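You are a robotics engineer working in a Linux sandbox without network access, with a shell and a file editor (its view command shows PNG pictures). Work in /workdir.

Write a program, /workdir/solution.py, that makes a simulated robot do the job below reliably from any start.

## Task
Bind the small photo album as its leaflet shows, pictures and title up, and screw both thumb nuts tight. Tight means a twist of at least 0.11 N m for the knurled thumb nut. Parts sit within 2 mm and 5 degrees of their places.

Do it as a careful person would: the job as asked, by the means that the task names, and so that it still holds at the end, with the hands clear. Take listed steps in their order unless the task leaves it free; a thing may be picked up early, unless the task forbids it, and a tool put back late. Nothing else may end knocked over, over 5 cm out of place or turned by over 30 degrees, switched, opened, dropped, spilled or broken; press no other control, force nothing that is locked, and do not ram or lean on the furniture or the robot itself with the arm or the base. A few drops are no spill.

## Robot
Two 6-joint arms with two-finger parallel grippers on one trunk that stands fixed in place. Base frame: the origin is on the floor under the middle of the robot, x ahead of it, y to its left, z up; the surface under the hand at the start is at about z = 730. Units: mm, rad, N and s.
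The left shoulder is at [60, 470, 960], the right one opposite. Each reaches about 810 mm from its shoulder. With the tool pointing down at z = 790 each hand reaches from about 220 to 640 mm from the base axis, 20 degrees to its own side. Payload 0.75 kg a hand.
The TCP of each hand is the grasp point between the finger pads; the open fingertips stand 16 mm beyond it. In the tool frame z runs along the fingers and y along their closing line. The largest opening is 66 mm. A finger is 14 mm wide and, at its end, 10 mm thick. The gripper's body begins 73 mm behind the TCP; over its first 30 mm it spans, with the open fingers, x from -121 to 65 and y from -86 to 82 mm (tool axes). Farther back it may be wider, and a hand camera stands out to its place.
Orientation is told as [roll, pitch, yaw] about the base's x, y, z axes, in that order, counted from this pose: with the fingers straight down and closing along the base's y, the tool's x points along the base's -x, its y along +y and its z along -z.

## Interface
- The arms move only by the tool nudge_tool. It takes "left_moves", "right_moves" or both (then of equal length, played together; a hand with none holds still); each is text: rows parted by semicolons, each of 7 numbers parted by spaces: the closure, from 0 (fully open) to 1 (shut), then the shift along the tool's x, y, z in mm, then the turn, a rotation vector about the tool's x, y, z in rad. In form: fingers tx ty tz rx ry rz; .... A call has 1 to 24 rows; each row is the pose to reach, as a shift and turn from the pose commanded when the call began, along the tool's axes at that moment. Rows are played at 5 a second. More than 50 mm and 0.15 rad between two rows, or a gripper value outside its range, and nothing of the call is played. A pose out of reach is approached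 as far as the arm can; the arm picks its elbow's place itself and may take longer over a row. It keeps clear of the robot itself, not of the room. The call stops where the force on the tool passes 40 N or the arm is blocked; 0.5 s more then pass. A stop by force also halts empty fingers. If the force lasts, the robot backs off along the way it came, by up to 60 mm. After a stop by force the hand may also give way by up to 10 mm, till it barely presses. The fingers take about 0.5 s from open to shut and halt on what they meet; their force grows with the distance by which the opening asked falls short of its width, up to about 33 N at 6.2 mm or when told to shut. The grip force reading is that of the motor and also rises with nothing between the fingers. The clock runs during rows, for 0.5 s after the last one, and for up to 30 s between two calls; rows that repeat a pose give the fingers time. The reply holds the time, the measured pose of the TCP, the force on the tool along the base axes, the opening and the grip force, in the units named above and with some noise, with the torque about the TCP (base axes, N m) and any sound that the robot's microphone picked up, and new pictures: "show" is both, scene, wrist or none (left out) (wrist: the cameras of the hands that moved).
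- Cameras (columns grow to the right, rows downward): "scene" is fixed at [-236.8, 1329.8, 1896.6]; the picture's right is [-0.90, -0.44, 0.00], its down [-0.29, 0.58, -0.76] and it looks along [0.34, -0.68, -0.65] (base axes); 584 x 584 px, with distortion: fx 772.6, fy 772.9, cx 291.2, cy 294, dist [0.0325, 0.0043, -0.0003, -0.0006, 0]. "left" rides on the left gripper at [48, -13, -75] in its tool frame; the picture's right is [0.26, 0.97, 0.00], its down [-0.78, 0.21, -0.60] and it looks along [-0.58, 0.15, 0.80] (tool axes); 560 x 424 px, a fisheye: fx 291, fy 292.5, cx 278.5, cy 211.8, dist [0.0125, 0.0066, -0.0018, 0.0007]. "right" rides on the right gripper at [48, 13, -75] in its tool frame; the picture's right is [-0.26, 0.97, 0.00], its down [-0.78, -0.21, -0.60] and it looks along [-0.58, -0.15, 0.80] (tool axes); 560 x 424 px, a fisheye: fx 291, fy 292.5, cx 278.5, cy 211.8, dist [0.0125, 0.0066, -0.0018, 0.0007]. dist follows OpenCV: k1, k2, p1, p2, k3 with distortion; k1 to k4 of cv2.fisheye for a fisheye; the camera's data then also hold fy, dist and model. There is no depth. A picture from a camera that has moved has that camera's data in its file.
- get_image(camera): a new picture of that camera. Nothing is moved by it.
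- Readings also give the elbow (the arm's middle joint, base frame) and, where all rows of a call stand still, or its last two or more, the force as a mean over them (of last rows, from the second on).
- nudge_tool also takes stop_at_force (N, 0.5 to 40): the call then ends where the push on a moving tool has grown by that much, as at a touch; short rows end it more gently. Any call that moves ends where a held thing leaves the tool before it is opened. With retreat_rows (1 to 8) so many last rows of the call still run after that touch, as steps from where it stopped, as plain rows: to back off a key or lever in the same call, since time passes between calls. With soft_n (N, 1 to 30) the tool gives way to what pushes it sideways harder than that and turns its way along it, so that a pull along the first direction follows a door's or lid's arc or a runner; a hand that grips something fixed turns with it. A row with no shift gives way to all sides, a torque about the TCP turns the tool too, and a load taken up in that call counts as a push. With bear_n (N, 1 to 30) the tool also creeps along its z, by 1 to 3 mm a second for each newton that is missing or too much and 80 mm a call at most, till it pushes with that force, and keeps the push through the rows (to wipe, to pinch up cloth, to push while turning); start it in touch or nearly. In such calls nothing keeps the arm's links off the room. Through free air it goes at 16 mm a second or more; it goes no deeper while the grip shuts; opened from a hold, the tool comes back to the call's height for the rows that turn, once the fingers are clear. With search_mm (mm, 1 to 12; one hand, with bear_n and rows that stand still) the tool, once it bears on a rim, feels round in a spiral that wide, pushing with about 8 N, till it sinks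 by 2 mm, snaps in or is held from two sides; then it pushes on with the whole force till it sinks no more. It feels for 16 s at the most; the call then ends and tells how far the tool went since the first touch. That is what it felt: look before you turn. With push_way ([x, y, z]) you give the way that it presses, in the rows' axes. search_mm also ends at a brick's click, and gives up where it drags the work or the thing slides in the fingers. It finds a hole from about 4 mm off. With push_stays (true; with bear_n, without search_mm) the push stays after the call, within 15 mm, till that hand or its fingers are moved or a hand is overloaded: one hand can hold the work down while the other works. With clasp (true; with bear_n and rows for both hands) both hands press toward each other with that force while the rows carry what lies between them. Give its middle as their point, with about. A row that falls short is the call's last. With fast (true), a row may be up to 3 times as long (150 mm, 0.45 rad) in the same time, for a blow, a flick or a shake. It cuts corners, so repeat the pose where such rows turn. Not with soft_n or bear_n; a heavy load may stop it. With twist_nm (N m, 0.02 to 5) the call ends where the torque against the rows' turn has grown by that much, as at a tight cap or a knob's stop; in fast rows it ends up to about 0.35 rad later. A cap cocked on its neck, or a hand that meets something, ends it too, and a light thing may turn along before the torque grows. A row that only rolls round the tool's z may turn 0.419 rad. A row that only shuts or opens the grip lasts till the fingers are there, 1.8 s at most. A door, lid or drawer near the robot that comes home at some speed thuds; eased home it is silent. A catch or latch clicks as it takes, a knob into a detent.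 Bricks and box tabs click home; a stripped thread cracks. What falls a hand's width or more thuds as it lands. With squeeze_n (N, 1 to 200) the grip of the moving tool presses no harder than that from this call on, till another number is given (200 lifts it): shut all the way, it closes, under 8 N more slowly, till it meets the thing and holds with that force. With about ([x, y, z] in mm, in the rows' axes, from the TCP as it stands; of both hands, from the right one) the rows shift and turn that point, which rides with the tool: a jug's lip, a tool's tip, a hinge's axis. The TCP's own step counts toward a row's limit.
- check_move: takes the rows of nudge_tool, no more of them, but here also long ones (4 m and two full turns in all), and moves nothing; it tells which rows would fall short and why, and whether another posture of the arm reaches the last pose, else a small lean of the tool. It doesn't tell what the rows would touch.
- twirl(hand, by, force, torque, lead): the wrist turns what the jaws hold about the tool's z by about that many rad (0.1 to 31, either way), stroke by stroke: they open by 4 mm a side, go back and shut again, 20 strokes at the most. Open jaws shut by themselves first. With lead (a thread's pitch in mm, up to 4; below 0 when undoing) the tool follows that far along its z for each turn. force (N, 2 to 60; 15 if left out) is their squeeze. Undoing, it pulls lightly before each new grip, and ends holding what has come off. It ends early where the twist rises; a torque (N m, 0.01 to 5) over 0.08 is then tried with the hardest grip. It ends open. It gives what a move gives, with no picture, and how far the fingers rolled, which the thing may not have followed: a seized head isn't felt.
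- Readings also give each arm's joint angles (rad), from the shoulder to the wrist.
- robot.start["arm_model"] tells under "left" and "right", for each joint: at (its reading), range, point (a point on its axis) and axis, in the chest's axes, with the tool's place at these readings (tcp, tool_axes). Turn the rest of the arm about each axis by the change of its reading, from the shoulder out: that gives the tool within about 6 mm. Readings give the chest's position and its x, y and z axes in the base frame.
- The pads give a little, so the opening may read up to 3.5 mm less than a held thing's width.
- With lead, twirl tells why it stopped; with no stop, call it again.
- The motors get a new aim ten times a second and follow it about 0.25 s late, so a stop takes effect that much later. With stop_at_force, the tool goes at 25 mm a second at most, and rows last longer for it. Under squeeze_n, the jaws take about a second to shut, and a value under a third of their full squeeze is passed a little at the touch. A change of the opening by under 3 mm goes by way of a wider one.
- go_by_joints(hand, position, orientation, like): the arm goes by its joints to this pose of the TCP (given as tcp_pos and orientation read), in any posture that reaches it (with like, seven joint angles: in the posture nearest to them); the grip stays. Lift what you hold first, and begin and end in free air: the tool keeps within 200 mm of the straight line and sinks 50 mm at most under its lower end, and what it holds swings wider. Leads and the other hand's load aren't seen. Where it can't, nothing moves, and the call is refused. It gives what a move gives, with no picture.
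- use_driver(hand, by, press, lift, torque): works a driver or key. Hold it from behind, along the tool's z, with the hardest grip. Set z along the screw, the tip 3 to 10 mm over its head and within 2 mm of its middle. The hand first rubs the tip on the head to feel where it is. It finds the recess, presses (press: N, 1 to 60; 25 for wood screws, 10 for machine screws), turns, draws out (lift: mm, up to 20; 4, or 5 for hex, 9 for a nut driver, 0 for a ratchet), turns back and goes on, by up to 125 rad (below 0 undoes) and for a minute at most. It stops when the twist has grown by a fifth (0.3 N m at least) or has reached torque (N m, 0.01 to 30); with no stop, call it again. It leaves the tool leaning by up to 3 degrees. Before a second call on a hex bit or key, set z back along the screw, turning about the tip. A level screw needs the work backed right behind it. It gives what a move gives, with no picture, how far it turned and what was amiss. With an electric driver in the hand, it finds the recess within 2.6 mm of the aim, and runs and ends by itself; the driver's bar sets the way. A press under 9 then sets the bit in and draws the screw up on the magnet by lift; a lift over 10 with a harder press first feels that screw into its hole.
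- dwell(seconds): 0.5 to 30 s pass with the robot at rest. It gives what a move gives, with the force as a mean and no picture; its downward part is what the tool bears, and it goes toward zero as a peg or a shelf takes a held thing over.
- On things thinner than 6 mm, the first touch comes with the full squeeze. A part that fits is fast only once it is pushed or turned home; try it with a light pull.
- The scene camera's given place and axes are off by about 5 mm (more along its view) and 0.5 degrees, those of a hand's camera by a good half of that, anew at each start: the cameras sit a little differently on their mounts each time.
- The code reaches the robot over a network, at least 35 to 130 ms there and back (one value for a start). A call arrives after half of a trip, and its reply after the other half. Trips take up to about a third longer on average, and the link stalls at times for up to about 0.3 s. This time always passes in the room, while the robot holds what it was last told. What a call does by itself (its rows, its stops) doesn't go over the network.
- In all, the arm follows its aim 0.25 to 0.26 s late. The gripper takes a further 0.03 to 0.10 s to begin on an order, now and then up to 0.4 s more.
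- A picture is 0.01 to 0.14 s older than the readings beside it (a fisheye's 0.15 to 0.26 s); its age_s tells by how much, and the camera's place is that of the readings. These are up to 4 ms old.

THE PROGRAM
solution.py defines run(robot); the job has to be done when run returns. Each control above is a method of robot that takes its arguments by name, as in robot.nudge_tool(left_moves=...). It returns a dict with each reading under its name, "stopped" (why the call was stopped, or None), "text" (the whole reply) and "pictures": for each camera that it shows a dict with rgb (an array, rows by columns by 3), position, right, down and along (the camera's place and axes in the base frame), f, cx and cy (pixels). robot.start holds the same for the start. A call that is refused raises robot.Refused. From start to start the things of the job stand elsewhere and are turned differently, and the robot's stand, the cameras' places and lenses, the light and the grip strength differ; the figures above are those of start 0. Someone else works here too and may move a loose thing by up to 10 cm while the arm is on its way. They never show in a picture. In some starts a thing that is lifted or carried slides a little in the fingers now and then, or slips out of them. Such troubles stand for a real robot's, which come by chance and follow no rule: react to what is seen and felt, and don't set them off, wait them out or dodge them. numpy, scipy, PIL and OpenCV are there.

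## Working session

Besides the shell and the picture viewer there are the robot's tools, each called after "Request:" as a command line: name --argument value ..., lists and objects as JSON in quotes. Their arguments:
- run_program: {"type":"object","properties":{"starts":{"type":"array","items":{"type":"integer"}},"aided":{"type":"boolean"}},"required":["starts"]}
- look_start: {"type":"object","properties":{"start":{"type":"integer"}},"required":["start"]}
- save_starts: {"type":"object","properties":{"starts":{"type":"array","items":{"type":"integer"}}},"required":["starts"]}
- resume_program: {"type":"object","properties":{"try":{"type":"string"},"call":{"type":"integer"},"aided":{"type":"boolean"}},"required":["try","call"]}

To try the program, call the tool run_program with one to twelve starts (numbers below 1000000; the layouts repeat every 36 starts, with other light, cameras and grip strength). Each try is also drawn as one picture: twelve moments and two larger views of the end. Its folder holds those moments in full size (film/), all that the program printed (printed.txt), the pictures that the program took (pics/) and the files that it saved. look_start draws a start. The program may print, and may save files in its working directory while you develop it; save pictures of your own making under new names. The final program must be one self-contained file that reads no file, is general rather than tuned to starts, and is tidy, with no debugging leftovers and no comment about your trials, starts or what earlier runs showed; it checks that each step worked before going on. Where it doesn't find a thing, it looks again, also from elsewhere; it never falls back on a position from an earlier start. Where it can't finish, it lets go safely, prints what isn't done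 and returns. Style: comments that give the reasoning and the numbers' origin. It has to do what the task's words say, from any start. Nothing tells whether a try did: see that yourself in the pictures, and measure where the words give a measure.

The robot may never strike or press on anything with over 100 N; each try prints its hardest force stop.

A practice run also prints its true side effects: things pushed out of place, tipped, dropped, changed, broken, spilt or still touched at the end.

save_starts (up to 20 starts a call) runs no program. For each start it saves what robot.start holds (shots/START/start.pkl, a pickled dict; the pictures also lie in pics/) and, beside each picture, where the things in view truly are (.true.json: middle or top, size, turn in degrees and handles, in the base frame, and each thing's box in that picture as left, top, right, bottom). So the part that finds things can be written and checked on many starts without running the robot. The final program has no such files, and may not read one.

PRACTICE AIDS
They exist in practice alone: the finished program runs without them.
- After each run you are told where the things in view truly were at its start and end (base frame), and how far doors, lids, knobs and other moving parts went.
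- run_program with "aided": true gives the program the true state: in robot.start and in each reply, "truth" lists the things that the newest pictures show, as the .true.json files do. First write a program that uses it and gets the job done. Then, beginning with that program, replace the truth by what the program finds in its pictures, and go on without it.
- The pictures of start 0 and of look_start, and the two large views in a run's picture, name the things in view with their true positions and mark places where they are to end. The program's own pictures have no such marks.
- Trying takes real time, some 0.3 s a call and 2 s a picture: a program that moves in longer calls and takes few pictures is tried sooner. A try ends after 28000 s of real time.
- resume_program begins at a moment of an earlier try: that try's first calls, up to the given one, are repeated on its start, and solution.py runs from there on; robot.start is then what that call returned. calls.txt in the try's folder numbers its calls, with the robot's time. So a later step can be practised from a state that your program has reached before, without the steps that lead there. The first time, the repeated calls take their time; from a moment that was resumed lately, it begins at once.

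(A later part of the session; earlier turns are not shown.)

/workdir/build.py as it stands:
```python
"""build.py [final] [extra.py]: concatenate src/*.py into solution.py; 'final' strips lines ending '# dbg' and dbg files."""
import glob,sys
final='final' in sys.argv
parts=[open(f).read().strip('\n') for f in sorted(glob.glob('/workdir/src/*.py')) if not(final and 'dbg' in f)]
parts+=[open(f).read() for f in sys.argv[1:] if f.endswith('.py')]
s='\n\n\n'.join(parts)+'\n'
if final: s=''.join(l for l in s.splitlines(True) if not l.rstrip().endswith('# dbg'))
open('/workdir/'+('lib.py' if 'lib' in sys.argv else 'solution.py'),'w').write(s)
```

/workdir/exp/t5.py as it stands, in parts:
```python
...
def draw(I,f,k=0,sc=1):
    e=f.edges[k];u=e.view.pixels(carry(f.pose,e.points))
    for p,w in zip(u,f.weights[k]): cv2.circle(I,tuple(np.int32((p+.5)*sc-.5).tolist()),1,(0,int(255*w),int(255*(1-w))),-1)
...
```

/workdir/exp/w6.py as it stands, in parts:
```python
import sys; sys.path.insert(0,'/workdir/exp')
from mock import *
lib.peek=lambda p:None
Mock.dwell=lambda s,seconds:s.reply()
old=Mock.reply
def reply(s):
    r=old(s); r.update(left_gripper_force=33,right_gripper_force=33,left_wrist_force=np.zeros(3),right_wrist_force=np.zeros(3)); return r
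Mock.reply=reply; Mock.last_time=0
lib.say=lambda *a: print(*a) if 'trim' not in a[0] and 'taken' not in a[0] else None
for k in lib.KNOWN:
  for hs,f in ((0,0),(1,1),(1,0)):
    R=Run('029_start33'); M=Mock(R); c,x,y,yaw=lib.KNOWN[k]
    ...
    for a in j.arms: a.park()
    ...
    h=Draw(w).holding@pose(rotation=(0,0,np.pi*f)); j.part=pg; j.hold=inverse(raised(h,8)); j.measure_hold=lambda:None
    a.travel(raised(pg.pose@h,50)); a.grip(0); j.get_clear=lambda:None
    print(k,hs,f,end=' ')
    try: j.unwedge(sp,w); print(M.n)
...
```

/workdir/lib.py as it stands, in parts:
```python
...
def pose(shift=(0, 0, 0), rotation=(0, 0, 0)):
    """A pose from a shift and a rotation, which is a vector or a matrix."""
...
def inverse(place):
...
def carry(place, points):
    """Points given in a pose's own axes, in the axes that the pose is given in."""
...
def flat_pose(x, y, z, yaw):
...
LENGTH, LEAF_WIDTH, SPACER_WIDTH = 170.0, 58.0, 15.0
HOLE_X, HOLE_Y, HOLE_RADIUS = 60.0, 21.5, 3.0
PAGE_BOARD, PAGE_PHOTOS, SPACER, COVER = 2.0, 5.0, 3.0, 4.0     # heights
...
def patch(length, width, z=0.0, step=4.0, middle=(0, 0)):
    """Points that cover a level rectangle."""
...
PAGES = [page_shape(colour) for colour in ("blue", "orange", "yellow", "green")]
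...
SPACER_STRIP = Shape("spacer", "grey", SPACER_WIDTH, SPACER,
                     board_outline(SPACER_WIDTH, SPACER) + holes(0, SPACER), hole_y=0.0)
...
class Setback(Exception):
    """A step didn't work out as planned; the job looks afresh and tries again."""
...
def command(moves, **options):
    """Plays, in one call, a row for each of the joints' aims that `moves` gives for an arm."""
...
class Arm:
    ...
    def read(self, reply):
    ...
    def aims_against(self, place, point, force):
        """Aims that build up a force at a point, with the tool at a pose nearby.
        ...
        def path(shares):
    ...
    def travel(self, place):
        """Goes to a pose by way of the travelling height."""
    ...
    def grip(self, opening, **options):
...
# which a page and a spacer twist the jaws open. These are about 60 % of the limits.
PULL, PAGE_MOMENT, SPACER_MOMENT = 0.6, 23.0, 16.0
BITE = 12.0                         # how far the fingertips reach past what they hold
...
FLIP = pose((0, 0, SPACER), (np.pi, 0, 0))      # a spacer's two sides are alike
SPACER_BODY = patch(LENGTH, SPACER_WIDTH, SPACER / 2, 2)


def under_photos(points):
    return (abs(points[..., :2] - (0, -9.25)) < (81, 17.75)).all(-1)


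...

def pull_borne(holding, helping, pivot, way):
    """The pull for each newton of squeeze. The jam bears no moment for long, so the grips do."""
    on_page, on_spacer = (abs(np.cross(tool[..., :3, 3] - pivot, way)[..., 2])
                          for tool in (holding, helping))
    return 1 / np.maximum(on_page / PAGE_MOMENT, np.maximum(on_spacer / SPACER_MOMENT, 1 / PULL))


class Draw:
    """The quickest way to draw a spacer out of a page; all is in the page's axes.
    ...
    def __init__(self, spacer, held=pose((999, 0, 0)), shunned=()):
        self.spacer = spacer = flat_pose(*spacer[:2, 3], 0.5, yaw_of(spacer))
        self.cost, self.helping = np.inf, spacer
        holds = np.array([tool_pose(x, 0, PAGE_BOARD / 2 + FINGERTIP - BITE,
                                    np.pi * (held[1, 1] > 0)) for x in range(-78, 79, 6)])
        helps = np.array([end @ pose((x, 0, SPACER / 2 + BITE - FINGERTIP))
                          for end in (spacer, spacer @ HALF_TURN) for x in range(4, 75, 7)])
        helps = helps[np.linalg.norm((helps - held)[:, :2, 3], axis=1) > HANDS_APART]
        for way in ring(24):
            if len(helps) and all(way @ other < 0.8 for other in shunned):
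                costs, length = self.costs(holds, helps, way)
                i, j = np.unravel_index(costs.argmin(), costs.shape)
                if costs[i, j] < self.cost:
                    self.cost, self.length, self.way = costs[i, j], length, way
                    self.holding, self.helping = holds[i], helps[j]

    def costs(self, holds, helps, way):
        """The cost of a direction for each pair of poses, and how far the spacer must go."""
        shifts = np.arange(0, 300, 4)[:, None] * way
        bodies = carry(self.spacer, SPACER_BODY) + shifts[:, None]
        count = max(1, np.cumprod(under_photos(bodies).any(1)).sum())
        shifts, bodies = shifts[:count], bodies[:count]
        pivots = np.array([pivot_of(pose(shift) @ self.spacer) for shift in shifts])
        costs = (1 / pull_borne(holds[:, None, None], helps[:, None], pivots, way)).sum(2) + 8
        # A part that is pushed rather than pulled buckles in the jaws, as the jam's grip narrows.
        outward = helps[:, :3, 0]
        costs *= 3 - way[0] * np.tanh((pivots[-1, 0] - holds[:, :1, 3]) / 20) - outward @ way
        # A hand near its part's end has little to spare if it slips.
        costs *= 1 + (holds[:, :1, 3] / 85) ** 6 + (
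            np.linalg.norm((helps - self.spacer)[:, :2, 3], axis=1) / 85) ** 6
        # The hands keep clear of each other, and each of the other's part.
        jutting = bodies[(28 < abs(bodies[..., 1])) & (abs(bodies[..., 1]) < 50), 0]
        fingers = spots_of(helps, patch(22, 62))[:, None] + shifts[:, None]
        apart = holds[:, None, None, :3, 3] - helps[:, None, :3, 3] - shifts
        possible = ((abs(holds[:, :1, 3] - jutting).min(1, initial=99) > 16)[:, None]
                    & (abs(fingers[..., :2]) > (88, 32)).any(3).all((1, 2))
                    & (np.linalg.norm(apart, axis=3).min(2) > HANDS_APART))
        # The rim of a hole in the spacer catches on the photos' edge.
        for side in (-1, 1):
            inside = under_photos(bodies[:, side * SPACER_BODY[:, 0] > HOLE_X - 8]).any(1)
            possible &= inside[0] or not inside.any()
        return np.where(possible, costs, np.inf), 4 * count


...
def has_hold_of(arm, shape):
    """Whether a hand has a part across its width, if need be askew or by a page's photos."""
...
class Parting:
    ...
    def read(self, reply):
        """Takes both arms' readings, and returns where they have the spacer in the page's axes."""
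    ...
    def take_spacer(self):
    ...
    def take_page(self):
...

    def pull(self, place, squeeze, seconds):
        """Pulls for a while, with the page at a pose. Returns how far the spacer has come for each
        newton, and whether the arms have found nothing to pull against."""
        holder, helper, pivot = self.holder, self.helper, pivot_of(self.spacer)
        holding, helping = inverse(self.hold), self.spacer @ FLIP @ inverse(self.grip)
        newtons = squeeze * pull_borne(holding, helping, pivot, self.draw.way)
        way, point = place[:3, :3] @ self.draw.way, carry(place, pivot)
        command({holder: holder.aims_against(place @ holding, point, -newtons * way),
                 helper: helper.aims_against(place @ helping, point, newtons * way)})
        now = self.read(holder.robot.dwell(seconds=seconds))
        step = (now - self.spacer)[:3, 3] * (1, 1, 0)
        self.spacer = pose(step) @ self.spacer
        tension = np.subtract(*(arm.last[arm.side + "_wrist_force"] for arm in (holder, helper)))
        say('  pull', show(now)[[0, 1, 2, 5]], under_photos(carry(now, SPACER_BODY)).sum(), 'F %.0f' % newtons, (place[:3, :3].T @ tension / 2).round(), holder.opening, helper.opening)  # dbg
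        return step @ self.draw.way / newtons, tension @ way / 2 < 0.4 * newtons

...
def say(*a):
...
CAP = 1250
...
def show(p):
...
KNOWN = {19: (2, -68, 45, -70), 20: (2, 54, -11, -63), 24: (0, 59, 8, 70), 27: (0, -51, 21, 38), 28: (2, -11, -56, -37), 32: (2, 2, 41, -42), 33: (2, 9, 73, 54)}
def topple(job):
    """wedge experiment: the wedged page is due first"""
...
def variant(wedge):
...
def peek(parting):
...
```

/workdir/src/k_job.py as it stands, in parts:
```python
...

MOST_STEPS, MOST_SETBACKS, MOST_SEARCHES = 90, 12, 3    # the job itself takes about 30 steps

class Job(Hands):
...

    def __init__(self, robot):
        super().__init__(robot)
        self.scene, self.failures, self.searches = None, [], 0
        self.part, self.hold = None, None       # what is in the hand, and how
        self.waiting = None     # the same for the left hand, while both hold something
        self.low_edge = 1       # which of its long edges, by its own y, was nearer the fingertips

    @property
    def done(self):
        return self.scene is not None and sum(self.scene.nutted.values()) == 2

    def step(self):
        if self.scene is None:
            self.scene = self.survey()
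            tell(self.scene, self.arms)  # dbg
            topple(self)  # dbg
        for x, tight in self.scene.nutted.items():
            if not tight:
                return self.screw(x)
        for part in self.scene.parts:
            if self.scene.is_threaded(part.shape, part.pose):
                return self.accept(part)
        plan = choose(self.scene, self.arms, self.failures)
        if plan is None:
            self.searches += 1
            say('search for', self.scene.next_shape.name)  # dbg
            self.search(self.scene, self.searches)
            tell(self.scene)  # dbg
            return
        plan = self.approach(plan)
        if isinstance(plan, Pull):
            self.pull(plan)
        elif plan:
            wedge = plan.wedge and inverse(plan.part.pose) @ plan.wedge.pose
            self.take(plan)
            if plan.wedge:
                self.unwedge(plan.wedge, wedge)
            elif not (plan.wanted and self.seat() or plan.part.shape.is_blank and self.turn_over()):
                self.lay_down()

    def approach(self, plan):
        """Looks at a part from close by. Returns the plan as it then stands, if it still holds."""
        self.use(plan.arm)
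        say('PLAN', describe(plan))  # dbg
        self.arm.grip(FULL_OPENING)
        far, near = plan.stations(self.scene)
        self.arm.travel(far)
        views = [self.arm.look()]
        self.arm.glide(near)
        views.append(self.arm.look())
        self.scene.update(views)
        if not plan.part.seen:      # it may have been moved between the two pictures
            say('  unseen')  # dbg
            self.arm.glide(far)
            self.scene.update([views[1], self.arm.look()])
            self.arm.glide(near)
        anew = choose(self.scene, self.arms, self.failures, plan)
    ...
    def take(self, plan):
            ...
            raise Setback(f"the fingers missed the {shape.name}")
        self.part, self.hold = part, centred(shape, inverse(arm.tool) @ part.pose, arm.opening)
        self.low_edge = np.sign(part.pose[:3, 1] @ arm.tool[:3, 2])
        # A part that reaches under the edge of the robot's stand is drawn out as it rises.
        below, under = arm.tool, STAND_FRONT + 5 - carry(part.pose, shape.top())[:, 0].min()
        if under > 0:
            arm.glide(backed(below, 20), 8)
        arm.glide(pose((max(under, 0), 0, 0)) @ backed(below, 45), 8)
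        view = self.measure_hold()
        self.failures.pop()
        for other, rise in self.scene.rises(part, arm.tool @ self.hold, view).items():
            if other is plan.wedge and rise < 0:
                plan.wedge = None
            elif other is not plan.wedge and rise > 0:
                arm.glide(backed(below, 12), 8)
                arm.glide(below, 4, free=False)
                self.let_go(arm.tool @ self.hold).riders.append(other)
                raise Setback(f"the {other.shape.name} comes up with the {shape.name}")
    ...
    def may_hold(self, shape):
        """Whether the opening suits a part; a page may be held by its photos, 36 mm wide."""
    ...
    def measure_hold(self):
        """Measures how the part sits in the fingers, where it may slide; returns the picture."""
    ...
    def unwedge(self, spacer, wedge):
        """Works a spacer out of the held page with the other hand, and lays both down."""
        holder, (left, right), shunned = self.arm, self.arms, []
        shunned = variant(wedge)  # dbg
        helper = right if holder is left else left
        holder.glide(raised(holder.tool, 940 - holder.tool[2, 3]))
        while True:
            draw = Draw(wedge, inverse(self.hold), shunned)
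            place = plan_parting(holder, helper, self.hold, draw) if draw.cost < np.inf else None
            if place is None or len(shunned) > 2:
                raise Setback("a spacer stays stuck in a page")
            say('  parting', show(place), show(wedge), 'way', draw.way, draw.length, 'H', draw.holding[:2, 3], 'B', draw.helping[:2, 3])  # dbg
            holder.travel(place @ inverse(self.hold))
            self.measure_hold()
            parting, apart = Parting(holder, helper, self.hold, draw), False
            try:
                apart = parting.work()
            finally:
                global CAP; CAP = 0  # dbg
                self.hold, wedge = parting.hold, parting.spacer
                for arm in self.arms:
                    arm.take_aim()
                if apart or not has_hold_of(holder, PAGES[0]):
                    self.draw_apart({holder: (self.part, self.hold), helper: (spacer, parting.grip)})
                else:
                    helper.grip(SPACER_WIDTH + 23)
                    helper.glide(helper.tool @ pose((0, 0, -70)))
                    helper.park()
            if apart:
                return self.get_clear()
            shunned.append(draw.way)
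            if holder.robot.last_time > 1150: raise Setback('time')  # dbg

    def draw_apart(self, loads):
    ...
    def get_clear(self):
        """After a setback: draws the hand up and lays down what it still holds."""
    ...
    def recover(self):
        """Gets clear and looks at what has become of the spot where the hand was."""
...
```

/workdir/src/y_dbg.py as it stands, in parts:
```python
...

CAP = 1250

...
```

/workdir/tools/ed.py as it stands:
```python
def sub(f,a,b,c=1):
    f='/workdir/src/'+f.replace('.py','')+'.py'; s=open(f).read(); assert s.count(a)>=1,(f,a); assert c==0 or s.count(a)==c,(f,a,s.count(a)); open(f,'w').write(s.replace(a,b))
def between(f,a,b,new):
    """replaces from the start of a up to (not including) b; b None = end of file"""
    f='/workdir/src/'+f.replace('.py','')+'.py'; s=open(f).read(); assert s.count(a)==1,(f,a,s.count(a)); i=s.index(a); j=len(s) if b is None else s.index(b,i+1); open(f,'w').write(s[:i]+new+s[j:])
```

```bash
cd /workdir; PYTHONPATH=tools python - <<'EOF'
from ed import *
sub('jj_parting', "PULL, PAGE_MOMENT, SPACER_MOMENT = 0.6, 23.0, 16.0", "PULL, PAGE_MOMENT, SPACER_MOMENT = 0.6, 23.0, 14.0")
between('jj_parting', "def under_photos(points):", "def pull_borne(", '''def from_photos(points):
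    return np.linalg.norm((points - np.clip(points, *PHOTOS))[..., :2], axis=-1)


def pivot_of(spacer):
    """Where the jam holds a spacer that has this pose in the page's axes."""
    points, middles = carry(spacer, SPACER_BODY), []
    for corners in (PHOTOS, BOARD):
        nearest = np.clip(points, *corners)
        apart = np.linalg.norm((points - nearest)[:, :2], axis=1)
        middles.append(nearest[apart < apart.min() + 0.5].mean(0))
    return np.mean(middles, 0)


''')
sub('jj_parting', "SPACER_BODY = patch(LENGTH, SPACER_WIDTH, SPACER / 2, 2)\n", """SPACER_BODY = patch(LENGTH, SPACER_WIDTH, SPACER / 2, 2)
PHOTOS = (-81, -27, PAGE_BOARD), (81, 8.5, PAGE_BOARD)      # opposite corners
BOARD = (-85, -29, PAGE_BOARD), (85, 29, PAGE_BOARD)
""")
sub('jj_parting', "range(-78, 79, 6)", "range(-66, 67, 6)")
sub('jj_parting', "range(4, 75, 7)", "range(4, 61, 7)")
sub('jj_parting', "np.cumprod(under_photos(bodies).any(1))", "np.cumprod(from_photos(bodies).min(1) == 0)")
between('jj_parting', "        # The rim of a hole in the spacer catches", "        return np.where(possible", '''        # The rim of a hole in the spacer catches on the photos' edge, and the spacer may stray.
        for side in (-1, 1):
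            gaps = from_photos(bodies[:, side * SPACER_BODY[:, 0] > HOLE_X - 8]).min(1)
            if gaps[0] > 0:
                costs *= 1 + (min(8, gaps[0]) / (gaps.min() + 0.1)) ** 2
''')
between('jj_parting', "    def pull(self, place, squeeze, seconds):", None, '''    @property
    def clearance(self):
        return from_photos(carry(self.spacer, SPACER_BODY)).min()

    def pull(self, place, squeeze):
        """Pulls for half a minute, with the page at a pose. Returns how far the spacer has come for
        each newton."""
        holder, helper, pivot = self.holder, self.helper, pivot_of(self.spacer)
        holding, helping = inverse(self.hold), self.spacer @ FLIP @ inverse(self.grip)
        newtons = squeeze * pull_borne(holding, helping, pivot, self.draw.way)
        if self.clearance > 5:      # with less, the arms' friction would keep them where they are
            newtons = max(newtons, 8)
        way, point = place[:3, :3] @ self.draw.way, carry(place, pivot)
        command({holder: holder.aims_against(place @ holding, point, -newtons * way),
                 helper: helper.aims_against(place @ helping, point, newtons * way)})
        now = self.read(holder.robot.dwell(seconds=30))
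        step = (now - self.spacer)[:3, 3] * (1, 1, 0)
        self.spacer = pose(step) @ self.spacer
        tension = np.subtract(*(arm.last[arm.side + "_wrist_force"] for arm in (holder, helper)))  # dbg
        say('  pull', show(now)[[0, 1, 2, 5]], (from_photos(carry(now, SPACER_BODY)) == 0).sum(), round(self.clearance), 'F %.0f' % newtons, (place[:3, :3].T @ tension / 2).round(), holder.opening, helper.opening)  # dbg
        return step @ self.draw.way / newtons

    def work(self):
        """Goes on till the hands are apart, and returns True; or till the spacer stalls."""
        holder, helper = self.holder, self.helper
        helper.grip(SPACER_WIDTH + 23)
        helper.travel(self.page @ self.draw.helping @ pose((0, 0, -90)))
        self.take_spacer()
        self.take_page()
        peek(self)  # dbg
        place, squeeze, paces = self.page, min(holder.squeeze, helper.squeeze), []
        # In half a minute a newton draws the spacer by 0.05 to 0.16 mm.
        while len(paces) < 5 or len(paces) < 100 and np.mean(paces[-4:]) > 0.012:
            paces.append(self.pull(place, squeeze))
            if len(paces) % 12 == 0 or paces[-1] > 0.5: peek(self)  # dbg
            # The parts' twist in the jaws may feign 20 mm of the way.
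            if self.clearance > 30 or not (has_hold_of(holder, PAGES[0])
                                           and has_hold_of(helper, SPACER_STRIP)):
                return True
        peek(self)  # dbg
        return False
''')
sub('k_job', '''            self.measure_hold()
            parting, apart''', '''            with contextlib.suppress(Setback):      # an upright page may be too dark to be seen
                self.measure_hold()
            if not self.may_hold(self.part.shape):
                raise Setback(f"the {self.part.shape.name} has slipped")
            parting, apart''')
sub('k_job', "                global CAP; CAP = 0  # dbg\n", "")
sub('k_job', "                return self.get_clear()\n", "                return self.recover()\n")
sub('k_job', "            if holder.robot.last_time > 1150: raise Setback('time')  # dbg\n", "")
sub('k_job', "        shunned = variant(wedge)  # dbg\n", "")
sub('k_job', "            topple(self)  # dbg\n", "")
sub('k_job', "= 90, 12, 3 ", "= 100, 18, 3")
sub('k_job', "= 100, 18, 3   #", "= 100, 18, 3   #")
EOF
grep -n "MOST_STEPS, " src/k_job.py; python build.py lib; cd exp; cat > w7.py <<'EOF'
import sys; sys.path.insert(0,'/workdir')
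import lib
from lib import *
np.set_printoptions(precision=2,suppress=True)
rng=np.random.default_rng(0)
for k,(c,x,y,yaw) in lib.KNOWN.items():
  for t in range(3):
    w=flat_pose(x+rng.normal()*1.2*(t>0),y+rng.normal()*1.2*(t>0),0.5,np.radians(yaw+rng.normal()*.5*(t>0))); d=Draw(w)
    if d.cost==np.inf: print(k,'none'); continue
    s=(inverse(w)@d.helping)[0,3]
    print(k,'cost %.0f'%d.cost,d.way[:2],d.length,'H',d.holding[0,3],'s %.0f'%s,d.helping[:2,3].round(),'F/30 %.0f %.0f'%tuple(30*pull_borne(d.holding,pose(a*d.way)@d.helping,pivot_of(pose(a*d.way)@w),d.way) for a in (0,d.length)))
EOF
OMP_NUM_THREADS=1 python w7.py
```

```text
11:MOST_STEPS, MOST_SETBACKS, MOST_SEARCHES = 100, 18, 3   # the job itself takes about 30 steps
19 cost 49 [-0.5   0.87] 56 H -12.0 s -11 [-72.  55.] F/30 18 15
19 cost 49 [-0.5   0.87] 56 H -12.0 s -11 [-72.  55.] F/30 18 16
19 cost 46 [-0.5   0.87] 52 H -12.0 s -11 [-70.  56.] F/30 18 16
20 cost 100 [1. 0.] 48 H -12.0 s 46 [ 75. -52.] F/30 9 6
20 cost 100 [1. 0.] 48 H -12.0 s 46 [ 72. -52.] F/30 9 6
20 cost 101 [1. 0.] 48 H -12.0 s 46 [ 74. -53.] F/30 9 6
24 cost 137 [1. 0.] 44 H -12.0 s 46 [75. 51.] F/30 8 5
24 cost 133 [1. 0.] 44 H -12.0 s 46 [76. 50.] F/30 8 5
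24 cost 139 [1. 0.] 44 H -12.0 s 46 [76. 51.] F/30 8 5
27 none
27 none
27 none
28 cost 98 [ 0.5  -0.87] 36 H 12.0 s 25 [  9. -71.] F/30 10 9
28 cost 90 [ 0.5  -0.87] 32 H 12.0 s 25 [ 11. -72.] F/30 9 9
28 cost 96 [ 0.5  -0.87] 36 H 12.0 s 25 [ 11. -70.] F/30 10 10
32 cost 40 [-0.71  0.71] 44 H 54.0 s -32 [-22.  62.] F/30 18 18
32 cost 39 [-0.71  0.71] 40 H 54.0 s -32 [-20.  64.] F/30 18 18
32 cost 40 [-0.71  0.71] 44 H 54.0 s -39 [-29.  67.] F/30 18 18
33 cost 22 [0.71 0.71] 16 H -54.0 s 4 [11. 76.] F/30 18 18
33 cost 22 [0.71 0.71] 16 H -54.0 s 4 [12. 75.] F/30 18 18
33 cost 22 [0.71 0.71] 16 H -54.0 s 4 [11. 75.] F/30 18 18
```

```bash
cd /workdir; PYTHONPATH=tools python - <<'EOF'
from ed import *
sub('jj_parting', "range(4, 61, 7)", "range(4, 75, 5)")
sub('jj_parting', '''        costs *= 1 + (holds[:, :1, 3] / 85) ** 6 + (
            np.linalg.norm((helps - self.spacer)[:, :2, 3], axis=1) / 85) ** 6''', '''        costs *= 1 + (holds[:, :1, 3] / 75) ** 8 + (
            np.linalg.norm((helps - self.spacer)[:, :2, 3], axis=1) / 70) ** 8''')
EOF
python build.py lib; cd exp; time OMP_NUM_THREADS=1 python w7.py
```

```text
19 cost 49 [-0.5   0.87] 56 H -12.0 s -9 [-71.  53.] F/30 18 15
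19 cost 49 [-0.5   0.87] 56 H -12.0 s -9 [-71.  53.] F/30 18 16
19 cost 46 [-0.5   0.87] 52 H -12.0 s -9 [-69.  55.] F/30 18 16
20 cost 108 [1. 0.] 48 H -18.0 s 49 [ 76. -55.] F/30 8 6
20 cost 107 [1. 0.] 48 H -18.0 s 49 [ 73. -55.] F/30 8 6
20 cost 98 [1. 0.] 48 H -18.0 s 44 [ 73. -51.] F/30 9 6
24 cost 133 [1. 0.] 44 H -18.0 s 44 [74. 49.] F/30 8 6
24 cost 129 [1. 0.] 44 H -18.0 s 44 [76. 49.] F/30 8 6
24 cost 135 [1. 0.] 44 H -18.0 s 44 [75. 49.] F/30 8 6
27 cost 161 [-1.  0.] 28 H 24.0 s -74 [-109.  -25.] F/30 14 11
27 cost 143 [-0.97 -0.26] 40 H 24.0 s -74 [-111.  -25.] F/30 18 14
27 cost 154 [-0.97 -0.26] 40 H 24.0 s -74 [-109.  -24.] F/30 18 14
28 cost 98 [ 0.5  -0.87] 36 H 12.0 s 24 [  8. -70.] F/30 10 9
28 cost 90 [ 0.5  -0.87] 32 H 12.0 s 24 [ 10. -72.] F/30 9 9
28 cost 96 [ 0.5  -0.87] 36 H 12.0 s 29 [ 14. -72.] F/30 10 10
32 cost 40 [-0.71  0.71] 44 H 54.0 s -34 [-23.  64.] F/30 18 18
32 cost 39 [-0.71  0.71] 40 H 54.0 s -34 [-21.  65.] F/30 18 18
32 cost 40 [-0.71  0.71] 44 H 54.0 s -34 [-25.  64.] F/30 18 18
33 cost 22 [0.71 0.71] 16 H -54.0 s 4 [11. 76.] F/30 18 18
33 cost 22 [0.71 0.71] 16 H -48.0 s 4 [12. 75.] F/30 18 18
33 cost 22 [0.71 0.71] 16 H -48.0 s 4 [11. 75.] F/30 18 18
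real	0m13.790s
user	0m13.648s
sys	0m0.093s
```

```bash
cd /workdir; sed -i 's/^CAP = 1250/CAP = 1500/' src/y_dbg.py; python build.py lib; python build.py; cd exp; sed -i 's/j.get_clear=lambda:None/j.get_clear=j.recover=lambda:None/; s/for hs,f in ((0,0),(1,1),(1,0))/for hs,f in ((0,0),(1,1))/' w6.py; (time OMP_NUM_THREADS=1 timeout 550 python w6.py) > /tmp/w6.txt 2>&1;  cut -c1-150 /tmp/w6.txt | grep -v '^  pull' | sed 's/  */ /g' | head -24; grep -m3 pull /tmp/w6.txt; tail -4 /tmp/w6.txt; cp -r ../src ../src_034
```

```text
19 0 0 parting [380.6 -2. 921.6 90. 15. 180. ] [-68. 45. 0.5 0. -0. -70. ] way [-0.5 0.9 0. ] 56 H [-12. 0.] B [-71.1 53.5]
35
19 1 1 parting [450.9 2. 975.6 90. -60. 0. ] [-68. 45. 0.5 0. -0. -70. ] way [-0.5 0.9 0. ] 56 H [-12. 0.] B [-71.1 53.5]
39
20 0 0 parting [382.2 -2. 912.4 -90. -15. -0. ] [ 54. -11. 0.5 0. -0. -63. ] way [1. 0. 0.] 48 H [-18. 0.] B [ 76.2 -54.7]
39
20 1 1 parting [ 476.3 2. 951.4 -90. 30. -180. ] [ 54. -11. 0.5 0. -0. -63. ] way [1. 0. 0.] 48 H [-18. 0.] B [ 76.2 -54.7]
38
24 0 0 parting [474.7 -2. 961.2 90. 30. 180. ] [59. 8. 0.5 0. -0. 70. ] way [1. 0. 0.] 44 H [-18. 0.] B [74. 49.3]
37
24 1 1 parting [376.3 2. 920.5 90. -15. 0. ] [59. 8. 0.5 0. -0. 70. ] way [1. 0. 0.] 44 H [-18. 0.] B [74. 49.3]
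41
27 0 0 parting [493.2 -2. 953.5 -90. -15. -0. ] [-51. 21. 0.5 0. -0. 38. ] way [-1. 0. 0.] 28 H [24. 0.] B [-109.3 -24.6]
35
27 1 1 parting [ 363.5 2. 918.7 -90. 15. -180. ] [-51. 21. 0.5 0. -0. 38. ] way [-1. 0. 0.] 28 H [24. 0.] B [-109.3 -24.6]
38
28 0 0 parting [485.6 -2. 962.8 -90. -45. -0. ] [-11. -56. 0.5 0. -0. -37. ] way [ 0.5 -0.9 0. ] 36 H [12. 0.] B [ 8.2 -70.4]
37
28 1 1 parting [367.8 2. 947.3 -90. -30. 180. ] [-11. -56. 0.5 0. -0. -37. ] way [ 0.5 -0.9 0. ] 36 H [12. 0.] B [ 8.2 -70.4]
38
32 0 0 parting [419.4 -2. 974.2 -90. 75. 0. ] [ 2. 41. 0.5 0. -0. -42. ] way [-0.7 0.7 0. ] 44 H [54. 0.] B [-23.3 63.8]
37
32 1 1 parting [398.7 2. 897. 90. -45. 0. ] [ 2. 41. 0.5 0. -0. -42. ] way [-0.7 0.7 0. ] 44 H [54. 0.] B [-23.3 63.8]
39
  pull [-109.5  135.     9.   -78.9] 0 45 F 20 [0. 0. 0.] 57 14
  pull [-123.4  106.2    6.6  -71.9] 0 21 F 20 [0. 0. 0.] 57 14
  pull [-159.9  159.1    6.6  -72.2] 0 85 F 16 [0. 0. 0.] 57 14

real	1m1.732s
user	1m0.842s
sys	0m0.168s
```

Request:
run_program --starts '[307,308,312,315,316,320,321,38,39,44,53,57]'

```text
start 307: the program ran to its end; ended at 2506 s after 901 calls; force stops 0; side effects: none; picture: runs/034_start307/film.png
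truly, at the start (base frame, mm): blue album page middle [496.0, 29.0, 748.0], turned 8.0 degrees; album spacer middle [309.0, 202.0, 747.0], turned -78.0 degrees; orange album page middle [329.0, -236.0, 740.0], turned 166.0 degrees; album spacer middle [325.0, 278.0, 759.0], turned -62.0 degrees; yellow album page middle [399.0, 243.0, 745.0], turned 8.0 degrees; album spacer middle [433.0, 119.0, 741.0], turned 27.0 degrees; green album page middle [511.0, -140.0, 748.0], turned 178.0 degrees; album spacer middle [495.0, 127.0, 747.0], turned 27.0 degrees; album front cover middle [548.0, -50.0, 748.0], turned 3.0 degrees; knurled thumb nut middle [276.0, -15.0, 737.0], turned 103.0 degrees; knurled thumb nut middle [312.0, -266.0, 737.0], turned -109.0 degrees; album back cover middle [335.0, -50.0, 762.0], turned -90.0 degrees; spacer rest middle [373.0, 216.0, 738.0], turned 12.0 degrees; page rest middle [548.0, -50.0, 738.0], turned -87.0 degrees
truly, at the end (base frame, mm): blue album page middle [335.0, -50.0, 750.0], turned -90.0 degrees; album spacer middle [357.0, -50.0, 751.0], turned 90.0 degrees; orange album page middle [335.0, -50.0, 755.0], turned -90.0 degrees; album spacer middle [357.0, -49.0, 761.0], turned 90.0 degrees; yellow album page middle [336.0, -50.0, 760.0], turned -90.0 degrees; album spacer middle [357.0, -49.0, 766.0], turned 90.0 degrees; green album page middle [336.0, -49.0, 765.0], turned -90.0 degrees; album spacer middle [357.0, -50.0, 756.0], turned -90.0 degrees; album front cover middle [336.0, -49.0, 770.0], turned -90.0 degrees; knurled thumb nut middle [357.0, -110.0, 778.0], turned -28.0 degrees; knurled thumb nut middle [357.0, 10.0, 778.0], turned -94.0 degrees; pink mailer middle [370.0, 545.0, 731.0], turned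 -90.0 degrees; pink mailer right front ear middle [294.0, 439.0, 731.0], turned to -0.0 degrees (shut 90.0, open 0.0); pink mailer right outer wall middle [370.0, 429.0, 731.0], turned to -0.0 degrees (shut 90.0, open 0.0); pink mailer right wall top middle [370.0, 398.0, 731.0], turned to -0.0 degrees (shut 90.0, open 0.0); pink mailer back wall middle [446.0, 545.0, 731.0], turned to -0.0 degrees (shut 90.0, open 0.0)
truly, parts that move: pink mailer right inner wall turns from 90 (shut) to 0 (open) degrees: -0 at the start, -0 to -0 on the way, -0 at the end; pink mailer right front ear turns from 90 (shut) to 0 (open) degrees: -0 at the start, -0 to -0 on the way, -0 at the end; pink mailer right wall top turns from 90 (shut) to 0 (open) degrees: -0 at the start, -0 to -0 on the way, -0 at the end; pink mailer right outer wall turns from 90 (shut) to 0 (open) degrees: -0 at the start, -0 to -0 on the way, -0 at the end; pink mailer right back ear turns from 90 (shut) to 0 (open) degrees: 0 at the start, 0 to 0 on the way, 0 at the end; pink mailer right lid wing turns from 90 (shut) to 0 (open) degrees: 0 at the start, 0 to 0 on the way, 0 at the end; pink mailer back wall turns from 90 (shut) to 0 (open) degrees: -0 at the start, -0 to -0 on the way, -0 at the end; pink mailer front wall turns from 90 (shut) to 0 (open) degrees: 0 at the start, 0 to 0 on the way, 0 at the end
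setbacks 2 calls 896 cpu 111
The album is bound.

start 308: the program ran to its end; ended at 3889 s after 1324 calls; force stops 0; side effects: none; picture: runs/034_start308/film.png
truly, at the start (base frame, mm): blue album page middle [308.0, 224.0, 747.0], turned -87.0 degrees; album spacer middle [523.0, 62.0, 747.0], turned 171.0 degrees; orange album page middle [531.0, -198.0, 748.0], turned 30.0 degrees; album spacer middle [357.0, 282.0, 747.0], turned -88.0 degrees; yellow album page middle [477.0, 293.0, 746.0], turned 70.0 degrees; album spacer middle [401.0, 283.0, 747.0], turned -88.0 degrees; green album page middle [566.0, -88.0, 748.0], turned 4.0 degrees; album spacer middle [506.0, 340.0, 742.0], turned 7.0 degrees; album front cover middle [560.0, 1.0, 748.0], turned 4.0 degrees; knurled thumb nut middle [323.0, -136.0, 737.0], turned -153.0 degrees; knurled thumb nut middle [344.0, -193.0, 737.0], turned -137.0 degrees; album back cover middle [385.0, 0.0, 762.0], turned -90.0 degrees; spacer rest middle [379.0, 282.0, 738.0], turned 2.0 degrees; page rest middle [560.0, 1.0, 738.0], turned -86.0 degrees; pink mailer right inner wall middle [420.0, 418.0, 731.0], turned to -0.0 degrees (shut 90.0, open 0.0); pink mailer right wall top middle [420.0, 448.0, 731.0], turned to -0.0 degrees (shut 90.0, open 0.0)
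truly, at the end (base frame, mm): blue album page middle [386.0, -1.0, 750.0], turned -90.0 degrees; album spacer middle [407.0, 0.0, 766.0], turned 90.0 degrees; orange album page middle [385.0, -1.0, 755.0], turned -90.0 degrees; album spacer middle [407.0, -1.0, 756.0], turned 90.0 degrees; yellow album page middle [385.0, 0.0, 760.0], turned -90.0 degrees; album spacer middle [407.0, -1.0, 751.0], turned 90.0 degrees; green album page middle [385.0, -1.0, 765.0], turned -90.0 degrees; album spacer middle [407.0, 0.0, 761.0], turned 90.0 degrees; album front cover middle [386.0, 0.0, 770.0], turned -90.0 degrees; knurled thumb nut middle [407.0, -60.0, 778.0], turned 83.0 degrees; knurled thumb nut middle [407.0, 60.0, 778.0], turned 6.0 degrees; pink mailer right front ear middle [344.0, 489.0, 731.0], turned to -0.0 degrees (shut 90.0, open 0.0); pink mailer right outer wall middle [420.0, 479.0, 731.0], turned to -0.0 degrees (shut 90.0, open 0.0); pink mailer front wall middle [343.0, 595.0, 731.0], turned to 0.0 degrees (shut 90.0, open 0.0); pink mailer right wall top middle [420.0, 448.0, 731.0], turned to -0.0 degrees (shut 90.0, open 0.0); pink mailer right inner wall middle [420.0, 418.0, 731.0], turned to -0.0 degrees (shut 90.0, open 0.0)
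truly, parts that move: pink mailer right inner wall turns from 90 (shut) to 0 (open) degrees: -0 at the start, -0 to -0 on the way, -0 at the end; pink mailer right wall top turns from 90 (shut) to 0 (open) degrees: -0 at the start, -0 to -0 on the way, -0 at the end; pink mailer right front ear turns from 90 (shut) to 0 (open) degrees: -0 at the start, -0 to -0 on the way, -0 at the end; pink mailer right outer wall turns from 90 (shut) to 0 (open) degrees: -0 at the start, -0 to -0 on the way, -0 at the end; pink mailer right back ear turns from 90 (shut) to 0 (open) degrees: 0 at the start, 0 to 0 on the way, 0 at the end; pink mailer right lid wing turns from 90 (shut) to 0 (open) degrees: 0 at the start, 0 to 0 on the way, 0 at the end; pink mailer front wall turns from 90 (shut) to 0 (open) degrees: 0 at the start, 0 to 0 on the way, 0 at the end
setbacks 0 calls 1320 cpu 142
The album is bound.

start 312: the program crashed; ended at 548 s after 252 calls; force stops 0; side effects: al blue is still touched; al spacer2 is still touched; picture: runs/034_start312/film.png
truly, at the start (base frame, mm): blue album page middle [529.0, 238.0, 744.0], turned 90.0 degrees; album spacer middle [278.0, 476.0, 743.0], turned -93.0 degrees; orange album page middle [397.0, -82.0, 741.0], turned 3.0 degrees; album spacer middle [311.0, 395.0, 747.0], turned -96.0 degrees; yellow album page middle [420.0, 431.0, 750.0], turned 159.0 degrees; album spacer middle [521.0, 297.0, 748.0], turned -20.0 degrees; green album page middle [525.0, 18.0, 748.0], turned -2.0 degrees; album spacer middle [398.0, 386.0, 747.0], turned -96.0 degrees; album front cover middle [527.0, 107.0, 748.0], turned -2.0 degrees; knurled thumb nut middle [631.0, -107.0, 737.0], turned -145.0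 degrees; knurled thumb nut middle [299.0, -127.0, 738.0], turned -31.0 degrees; spacer rest middle [332.0, 392.0, 738.0], turned -6.0 degrees; album back cover middle [335.0, 100.0, 762.0], turned -90.0 degrees; pink mailer right inner wall middle [370.0, 518.0, 731.0], turned to -0.0 degrees (shut 90.0, open 0.0); page rest middle [527.0, 107.0, 738.0], turned -92.0 degrees; album leaflet middle [737.0, 204.0, 863.0], turned -89.0 degrees
truly, at the end (base frame, mm): blue album page middle [462.0, -82.0, 1018.0], turned -107.0 degrees; album spacer middle [278.0, 476.0, 743.0], turned -93.0 degrees; orange album page middle [395.0, -84.0, 741.0], turned 2.0 degrees; album spacer middle [311.0, 395.0, 747.0], turned -96.0 degrees; yellow album page middle [420.0, 431.0, 750.0], turned 159.0 degrees; album spacer middle [451.0, -95.0, 961.0], turned 2.0 degrees; green album page middle [511.0, 19.0, 748.0], turned 4.0 degrees; album spacer middle [398.0, 386.0, 747.0], turned -96.0 degrees; album front cover middle [506.0, 108.0, 748.0], turned 4.0 degrees; knurled thumb nut middle [631.0, -107.0, 737.0], turned -145.0 degrees; knurled thumb nut middle [299.0, -127.0, 738.0], turned -31.0 degrees; pink mailer right inner wall middle [370.0, 518.0, 731.0], turned to -0.0 degrees (shut 90.0, open 0.0); pink mailer right wall top middle [370.0, 548.0, 731.0], turned to -0.0 degrees (shut 90.0, open 0.0); pink mailer right outer wall middle [370.0, 579.0, 731.0], turned to -0.0 degrees (shut 90.0, open 0.0); pink mailer right front ear middle [294.0, 589.0, 731.0], turned to -0.0 degrees (shut 90.0, open 0.0); spacer rest middle [332.0, 392.0, 738.0], turned -6.0 degrees
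truly, parts that move: pink mailer right inner wall turns from 90 (shut) to 0 (open) degrees: -0 at the start, -0 to -0 on the way, -0 at the end; pink mailer right wall top turns from 90 (shut) to 0 (open) degrees: -0 at the start, -0 to -0 on the way, -0 at the end; pink mailer right front ear turns from 90 (shut) to 0 (open) degrees: -0 at the start, -0 to -0 on the way, -0 at the end; pink mailer right outer wall turns from 90 (shut) to 0 (open) degrees: -0 at the start, -0 to -0 on the way, -0 at the end; pink mailer right back ear turns from 90 (shut) to 0 (open) degrees: 0 at the start, 0 to 0 on the way, 0 at the end
Traceback (most recent call last):
  File "solution.py", line 2679, in run
    job.work()
    ~~~~~~~~^^
  File "solution.py", line 2638, in work
    self.recover()
    ~~~~~~~~~~~~^^
  File "solution.py", line 2627, in recover
    self.get_clear()
    ~~~~~~~~~~~~~~^^
  File "solution.py", line 2614, in get_clear
    elif self.part and scene.is_threaded(self.part.shape, arm.tool @ self.hold):
                                                          ~~~~~~~~~^~~~~~~~~~~
ValueError: matmul: Input operand 1 does not have enough dimensions (has 0, gufunc core with signature (n?,k),(k,m?)->(n?,m?) requires 1)

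During handling of the above exception, another exception occurred:

Traceback (most recent call last):
  File "solution.py", line 2681, in run
    job.leave()
    ~~~~~~~~~^^
  File "solution.py", line 2655, in leave
    act()
    ~~~^^
  File "solution.py", line 2614, in get_clear
    elif self.part and scene.is_threaded(self.part.shape, arm.tool @ self.hold):
                                                          ~~~~~~~~~^~~~~~~~~~~
ValueError: matmul: Input operand 1 does not have enough dimensions (has 0, gufunc core with signature (n?,k),(k,m?)->(n?,m?) requires 1)

start 315: the program ran to its end; ended at 2568 s after 1252 calls; force stops 0; side effects: none; picture: runs/034_start315/film.png
truly, at the start (base frame, mm): blue album page middle [318.0, 204.0, 750.0], turned 15.0 degrees; album spacer middle [263.0, 211.0, 749.0], turned 53.0 degrees; orange album page middle [431.0, -227.0, 742.0], turned 167.0 degrees; album spacer middle [336.0, 99.0, 731.0], turned 156.0 degrees; yellow album page middle [530.0, 246.0, 742.0], turned -66.0 degrees; album spacer middle [371.0, 196.0, 747.0], turned -101.0 degrees; green album page middle [537.0, -99.0, 748.0], turned 0.0 degrees; album spacer middle [404.0, 183.0, 747.0], turned -111.0 degrees; album front cover middle [538.0, -10.0, 748.0], turned 0.0 degrees; knurled thumb nut middle [395.0, -264.0, 738.0], turned -15.0 degrees; knurled thumb nut middle [265.0, -78.0, 737.0], turned -114.0 degrees; album back cover middle [335.0, -50.0, 762.0], turned -90.0 degrees; spacer rest middle [343.0, 207.0, 738.0], turned -21.0 degrees; page rest middle [538.0, -10.0, 738.0], turned -90.0 degrees; pink mailer right inner wall middle [370.0, 368.0, 731.0], turned to -0.0 degrees (shut 90.0, open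 0.0); pink mailer right wall top middle [370.0, 398.0, 731.0], turned to -0.0 degrees (shut 90.0, open 0.0)
truly, at the end (base frame, mm): blue album page middle [335.0, -50.0, 750.0], turned -90.0 degrees; album spacer middle [357.0, -49.0, 766.0], turned 90.0 degrees; orange album page middle [335.0, -50.0, 755.0], turned -90.0 degrees; album spacer middle [357.0, -50.0, 756.0], turned 90.0 degrees; yellow album page middle [335.0, -50.0, 760.0], turned -90.0 degrees; album spacer middle [356.0, -50.0, 751.0], turned 90.0 degrees; green album page middle [335.0, -49.0, 765.0], turned -90.0 degrees; album spacer middle [356.0, -49.0, 761.0], turned -90.0 degrees; album front cover middle [335.0, -49.0, 770.0], turned -90.0 degrees; knurled thumb nut middle [357.0, 11.0, 778.0], turned 100.0 degrees; knurled thumb nut middle [357.0, -109.0, 778.0], turned 145.0 degrees; pink mailer front wall middle [293.0, 545.0, 731.0], turned to 0.0 degrees (shut 90.0, open 0.0); pink mailer middle [370.0, 545.0, 731.0], turned -90.0 degrees; pink mailer right front ear middle [294.0, 439.0, 731.0], turned to -0.0 degrees (shut 90.0, open 0.0); pink mailer right outer wall middle [370.0, 429.0, 731.0], turned to -0.0 degrees (shut 90.0, open 0.0); pink mailer right wall top middle [370.0, 398.0, 731.0], turned to -0.0 degrees (shut 90.0, open 0.0)
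truly, parts that move: pink mailer right inner wall turns from 90 (shut) to 0 (open) degrees: -0 at the start, -0 to -0 on the way, -0 at the end; pink mailer right wall top turns from 90 (shut) to 0 (open) degrees: -0 at the start, -0 to -0 on the way, -0 at the end; pink mailer right front ear turns from 90 (shut) to 0 (open) degrees: -0 at the start, -0 to -0 on the way, -0 at the end; pink mailer right outer wall turns from 90 (shut) to 0 (open) degrees: -0 at the start, -0 to -0 on the way, -0 at the end; pink mailer right back ear turns from 90 (shut) to 0 (open) degrees: 0 at the start, 0 to 0 on the way, 0 at the end; pink mailer right lid wing turns from 90 (shut) to 0 (open) degrees: 0 at the start, 0 to 0 on the way, 0 at the end; pink mailer back wall turns from 90 (shut) to 0 (open) degrees: -0 at the start, -0 to -0 on the way, -0 at the end; pink mailer front wall turns from 90 (shut) to 0 (open) degrees: 0 at the start, 0 to 0 on the way, 0 at the end
setbacks 4 calls 1247 cpu 206
The album is bound.

start 316: the program ran to its end; ended at 1948 s after 659 calls; force stops 0; side effects: al yellow on the floor; picture: runs/034_start316/film.png
truly, at the start (base frame, mm): blue album page middle [491.0, 194.0, 748.0], turned -4.0 degrees; album spacer middle [301.0, 306.0, 745.0], turned 102.0 degrees; orange album page middle [474.0, -73.0, 748.0], turned -4.0 degrees; album spacer middle [442.0, 470.0, 736.0], turned 106.0 degrees; yellow album page middle [400.0, 432.0, 751.0], turned 143.0 degrees; album spacer middle [544.0, 355.0, 741.0], turned -112.0 degrees; green album page middle [480.0, 16.0, 748.0], turned -4.0 degrees; album spacer middle [398.0, 386.0, 751.0], turned -81.0 degrees; album front cover middle [486.0, 105.0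, 748.0], turned -4.0 degrees; knurled thumb nut middle [363.0, 203.0, 737.0], turned -146.0 degrees; knurled thumb nut middle [211.0, 18.0, 737.0], turned -101.0 degrees; album back cover middle [285.0, 100.0, 762.0], turned -90.0 degrees; spacer rest middle [332.0, 376.0, 738.0], turned 9.0 degrees; page rest middle [486.0, 105.0, 738.0], turned -94.0 degrees; pink mailer right inner wall middle [320.0, 518.0, 731.0], turned to -0.0 degrees (shut 90.0, open 0.0); pink mailer right wall top middle [320.0, 548.0, 731.0], turned to -0.0 degrees (shut 90.0, open 0.0)
truly, at the end (base frame, mm): blue album page middle [285.0, 99.0, 750.0], turned -90.0 degrees; album spacer middle [306.0, 100.0, 756.0], turned 90.0 degrees; orange album page middle [284.0, 100.0, 755.0], turned -90.0 degrees; album spacer middle [511.0, -86.0, 747.0], turned 176.0 degrees; yellow album page middle [473.0, -287.0, 2.0], turned 103.0 degrees; album spacer middle [307.0, 100.0, 751.0], turned -90.0 degrees; green album page middle [480.0, 16.0, 748.0], turned -4.0 degrees; album spacer middle [400.0, 387.0, 747.0], turned -78.0 degrees; album front cover middle [486.0, 105.0, 748.0], turned -4.0 degrees; knurled thumb nut middle [363.0, 203.0, 737.0], turned -146.0 degrees; knurled thumb nut middle [211.0, 18.0, 737.0], turned -101.0 degrees; pink mailer right inner wall middle [320.0, 518.0, 731.0], turned to -0.0 degrees (shut 90.0, open 0.0); pink mailer right wall top middle [320.0, 548.0, 731.0], turned to -0.0 degrees (shut 90.0, open 0.0); pink mailer right outer wall middle [320.0, 579.0, 731.0], turned to -0.0 degrees (shut 90.0, open 0.0); pink mailer right back ear middle [395.0, 589.0, 731.0], turned to 0.0 degrees (shut 90.0, open 0.0); pink mailer right front ear middle [244.0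, 589.0, 731.0], turned to -0.0 degrees (shut 90.0, open 0.0)
truly, parts that move: pink mailer right inner wall turns from 90 (shut) to 0 (open) degrees: -0 at the start, -0 to -0 on the way, -0 at the end; pink mailer right wall top turns from 90 (shut) to 0 (open) degrees: -0 at the start, -0 to -0 on the way, -0 at the end; pink mailer right back ear turns from 90 (shut) to 0 (open) degrees: 0 at the start, 0 to 0 on the way, 0 at the end; pink mailer right outer wall turns from 90 (shut) to 0 (open) degrees: -0 at the start, -0 to -0 on the way, -0 at the end; pink mailer right front ear turns from 90 (shut) to 0 (open) degrees: -0 at the start, -0 to -0 on the way, -0 at the end; pink mailer right lid wing turns from 90 (shut) to 0 (open) degrees: 0 at the start, 0 to 0 on the way, 0 at the end; pink mailer front wall turns from 90 (shut) to 0 (open) degrees: 0 at the start, 0 to 0 on the way, 0 at the end; pink mailer back wall turns from 90 (shut) to 0 (open) degrees: -0 at the start, -0 to -0 on the way, -0 at the end
setbacks 4 calls 655 cpu 147
The last setback was that the arm was stopped in row 1 (left hand): the held thing left the tool; the commanded pose is now the measured one.
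Not done: the yellow page isn't on the posts; the spacer isn't on the posts; the green page isn't on the posts; the spacer isn't on the posts; the front cover isn't on the posts; a thumb nut isn't tight; a thumb nut isn't tight.

start 320: the program ran to its end; ended at 2125 s after 870 calls; force stops 0; side effects: none; picture: runs/034_start320/film.png
truly, at the start (base frame, mm): blue album page middle [575.0, 245.0, 746.0], turned 85.0 degrees; album spacer middle [327.0, 199.0, 747.0], turned -86.0 degrees; orange album page middle [551.0, -130.0, 748.0], turned 15.0 degrees; album spacer middle [304.0, 124.0, 731.0], turned -81.0 degrees; yellow album page middle [451.0, 242.0, 751.0], turned 131.0 degrees; album spacer middle [436.0, 163.0, 747.0], turned -89.0 degrees; green album page middle [568.0, -39.0, 748.0], turned 3.0 degrees; album spacer middle [419.0, 217.0, 752.0], turned 89.0 degrees; album front cover middle [563.0, 50.0, 748.0], turned 3.0 degrees; knurled thumb nut middle [390.0, -224.0, 737.0], turned -87.0 degrees; knurled thumb nut middle [437.0, -281.0, 737.0], turned -166.0 degrees; album back cover middle [385.0, -50.0, 762.0], turned -90.0 degrees; spacer rest middle [393.0, 203.0, 738.0], turned 4.0 degrees; page rest middle [563.0, 50.0, 738.0], turned -87.0 degrees; pink mailer right inner wall middle [420.0, 368.0, 731.0], turned to -0.0 degrees (shut 90.0, open 0.0); pink mailer right wall top middle [420.0, 398.0, 731.0], turned to -0.0 degrees (shut 90.0, open 0.0)
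truly, at the end (base frame, mm): blue album page middle [385.0, -51.0, 750.0], turned -90.0 degrees; album spacer middle [407.0, -50.0, 751.0], turned 90.0 degrees; orange album page middle [385.0, -51.0, 755.0], turned -90.0 degrees; album spacer middle [407.0, -51.0, 756.0], turned 90.0 degrees; yellow album page middle [386.0, -50.0, 760.0], turned -90.0 degrees; album spacer middle [407.0, -50.0, 761.0], turned 90.0 degrees; green album page middle [386.0, -50.0, 765.0], turned -90.0 degrees; album spacer middle [407.0, -50.0, 766.0], turned 90.0 degrees; album front cover middle [386.0, -50.0, 770.0], turned -90.0 degrees; knurled thumb nut middle [407.0, -110.0, 778.0], turned 140.0 degrees; knurled thumb nut middle [407.0, 10.0, 778.0], turned -23.0 degrees; pink mailer front wall middle [343.0, 545.0, 731.0], turned to 0.0 degrees (shut 90.0, open 0.0); pink mailer right front ear middle [344.0, 439.0, 731.0], turned to -0.0 degrees (shut 90.0, open 0.0); pink mailer middle [420.0, 545.0, 731.0], turned -90.0 degrees; pink mailer right outer wall middle [420.0, 429.0, 731.0], turned to -0.0 degrees (shut 90.0, open 0.0); pink mailer right wall top middle [420.0, 398.0, 731.0], turned to -0.0 degrees (shut 90.0, open 0.0)
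truly, parts that move: pink mailer right inner wall turns from 90 (shut) to 0 (open) degrees: -0 at the start, -0 to -0 on the way, -0 at the end; pink mailer right wall top turns from 90 (shut) to 0 (open) degrees: -0 at the start, -0 to -0 on the way, -0 at the end; pink mailer right front ear turns from 90 (shut) to 0 (open) degrees: -0 at the start, -0 to -0 on the way, -0 at the end; pink mailer right outer wall turns from 90 (shut) to 0 (open) degrees: -0 at the start, -0 to -0 on the way, -0 at the end; pink mailer right back ear turns from 90 (shut) to 0 (open) degrees: 0 at the start, 0 to 0 on the way, 0 at the end; pink mailer right lid wing turns from 90 (shut) to 0 (open) degrees: 0 at the start, 0 to 0 on the way, 0 at the end; pink mailer front wall turns from 90 (shut) to 0 (open) degrees: 0 at the start, 0 to 0 on the way, 0 at the end
setbacks 0 calls 865 cpu 97
The album is bound.

start 321: the program ran to its end; ended at 1472 s after 829 calls; force stops 0; side effects: none; picture: runs/034_start321/film.png
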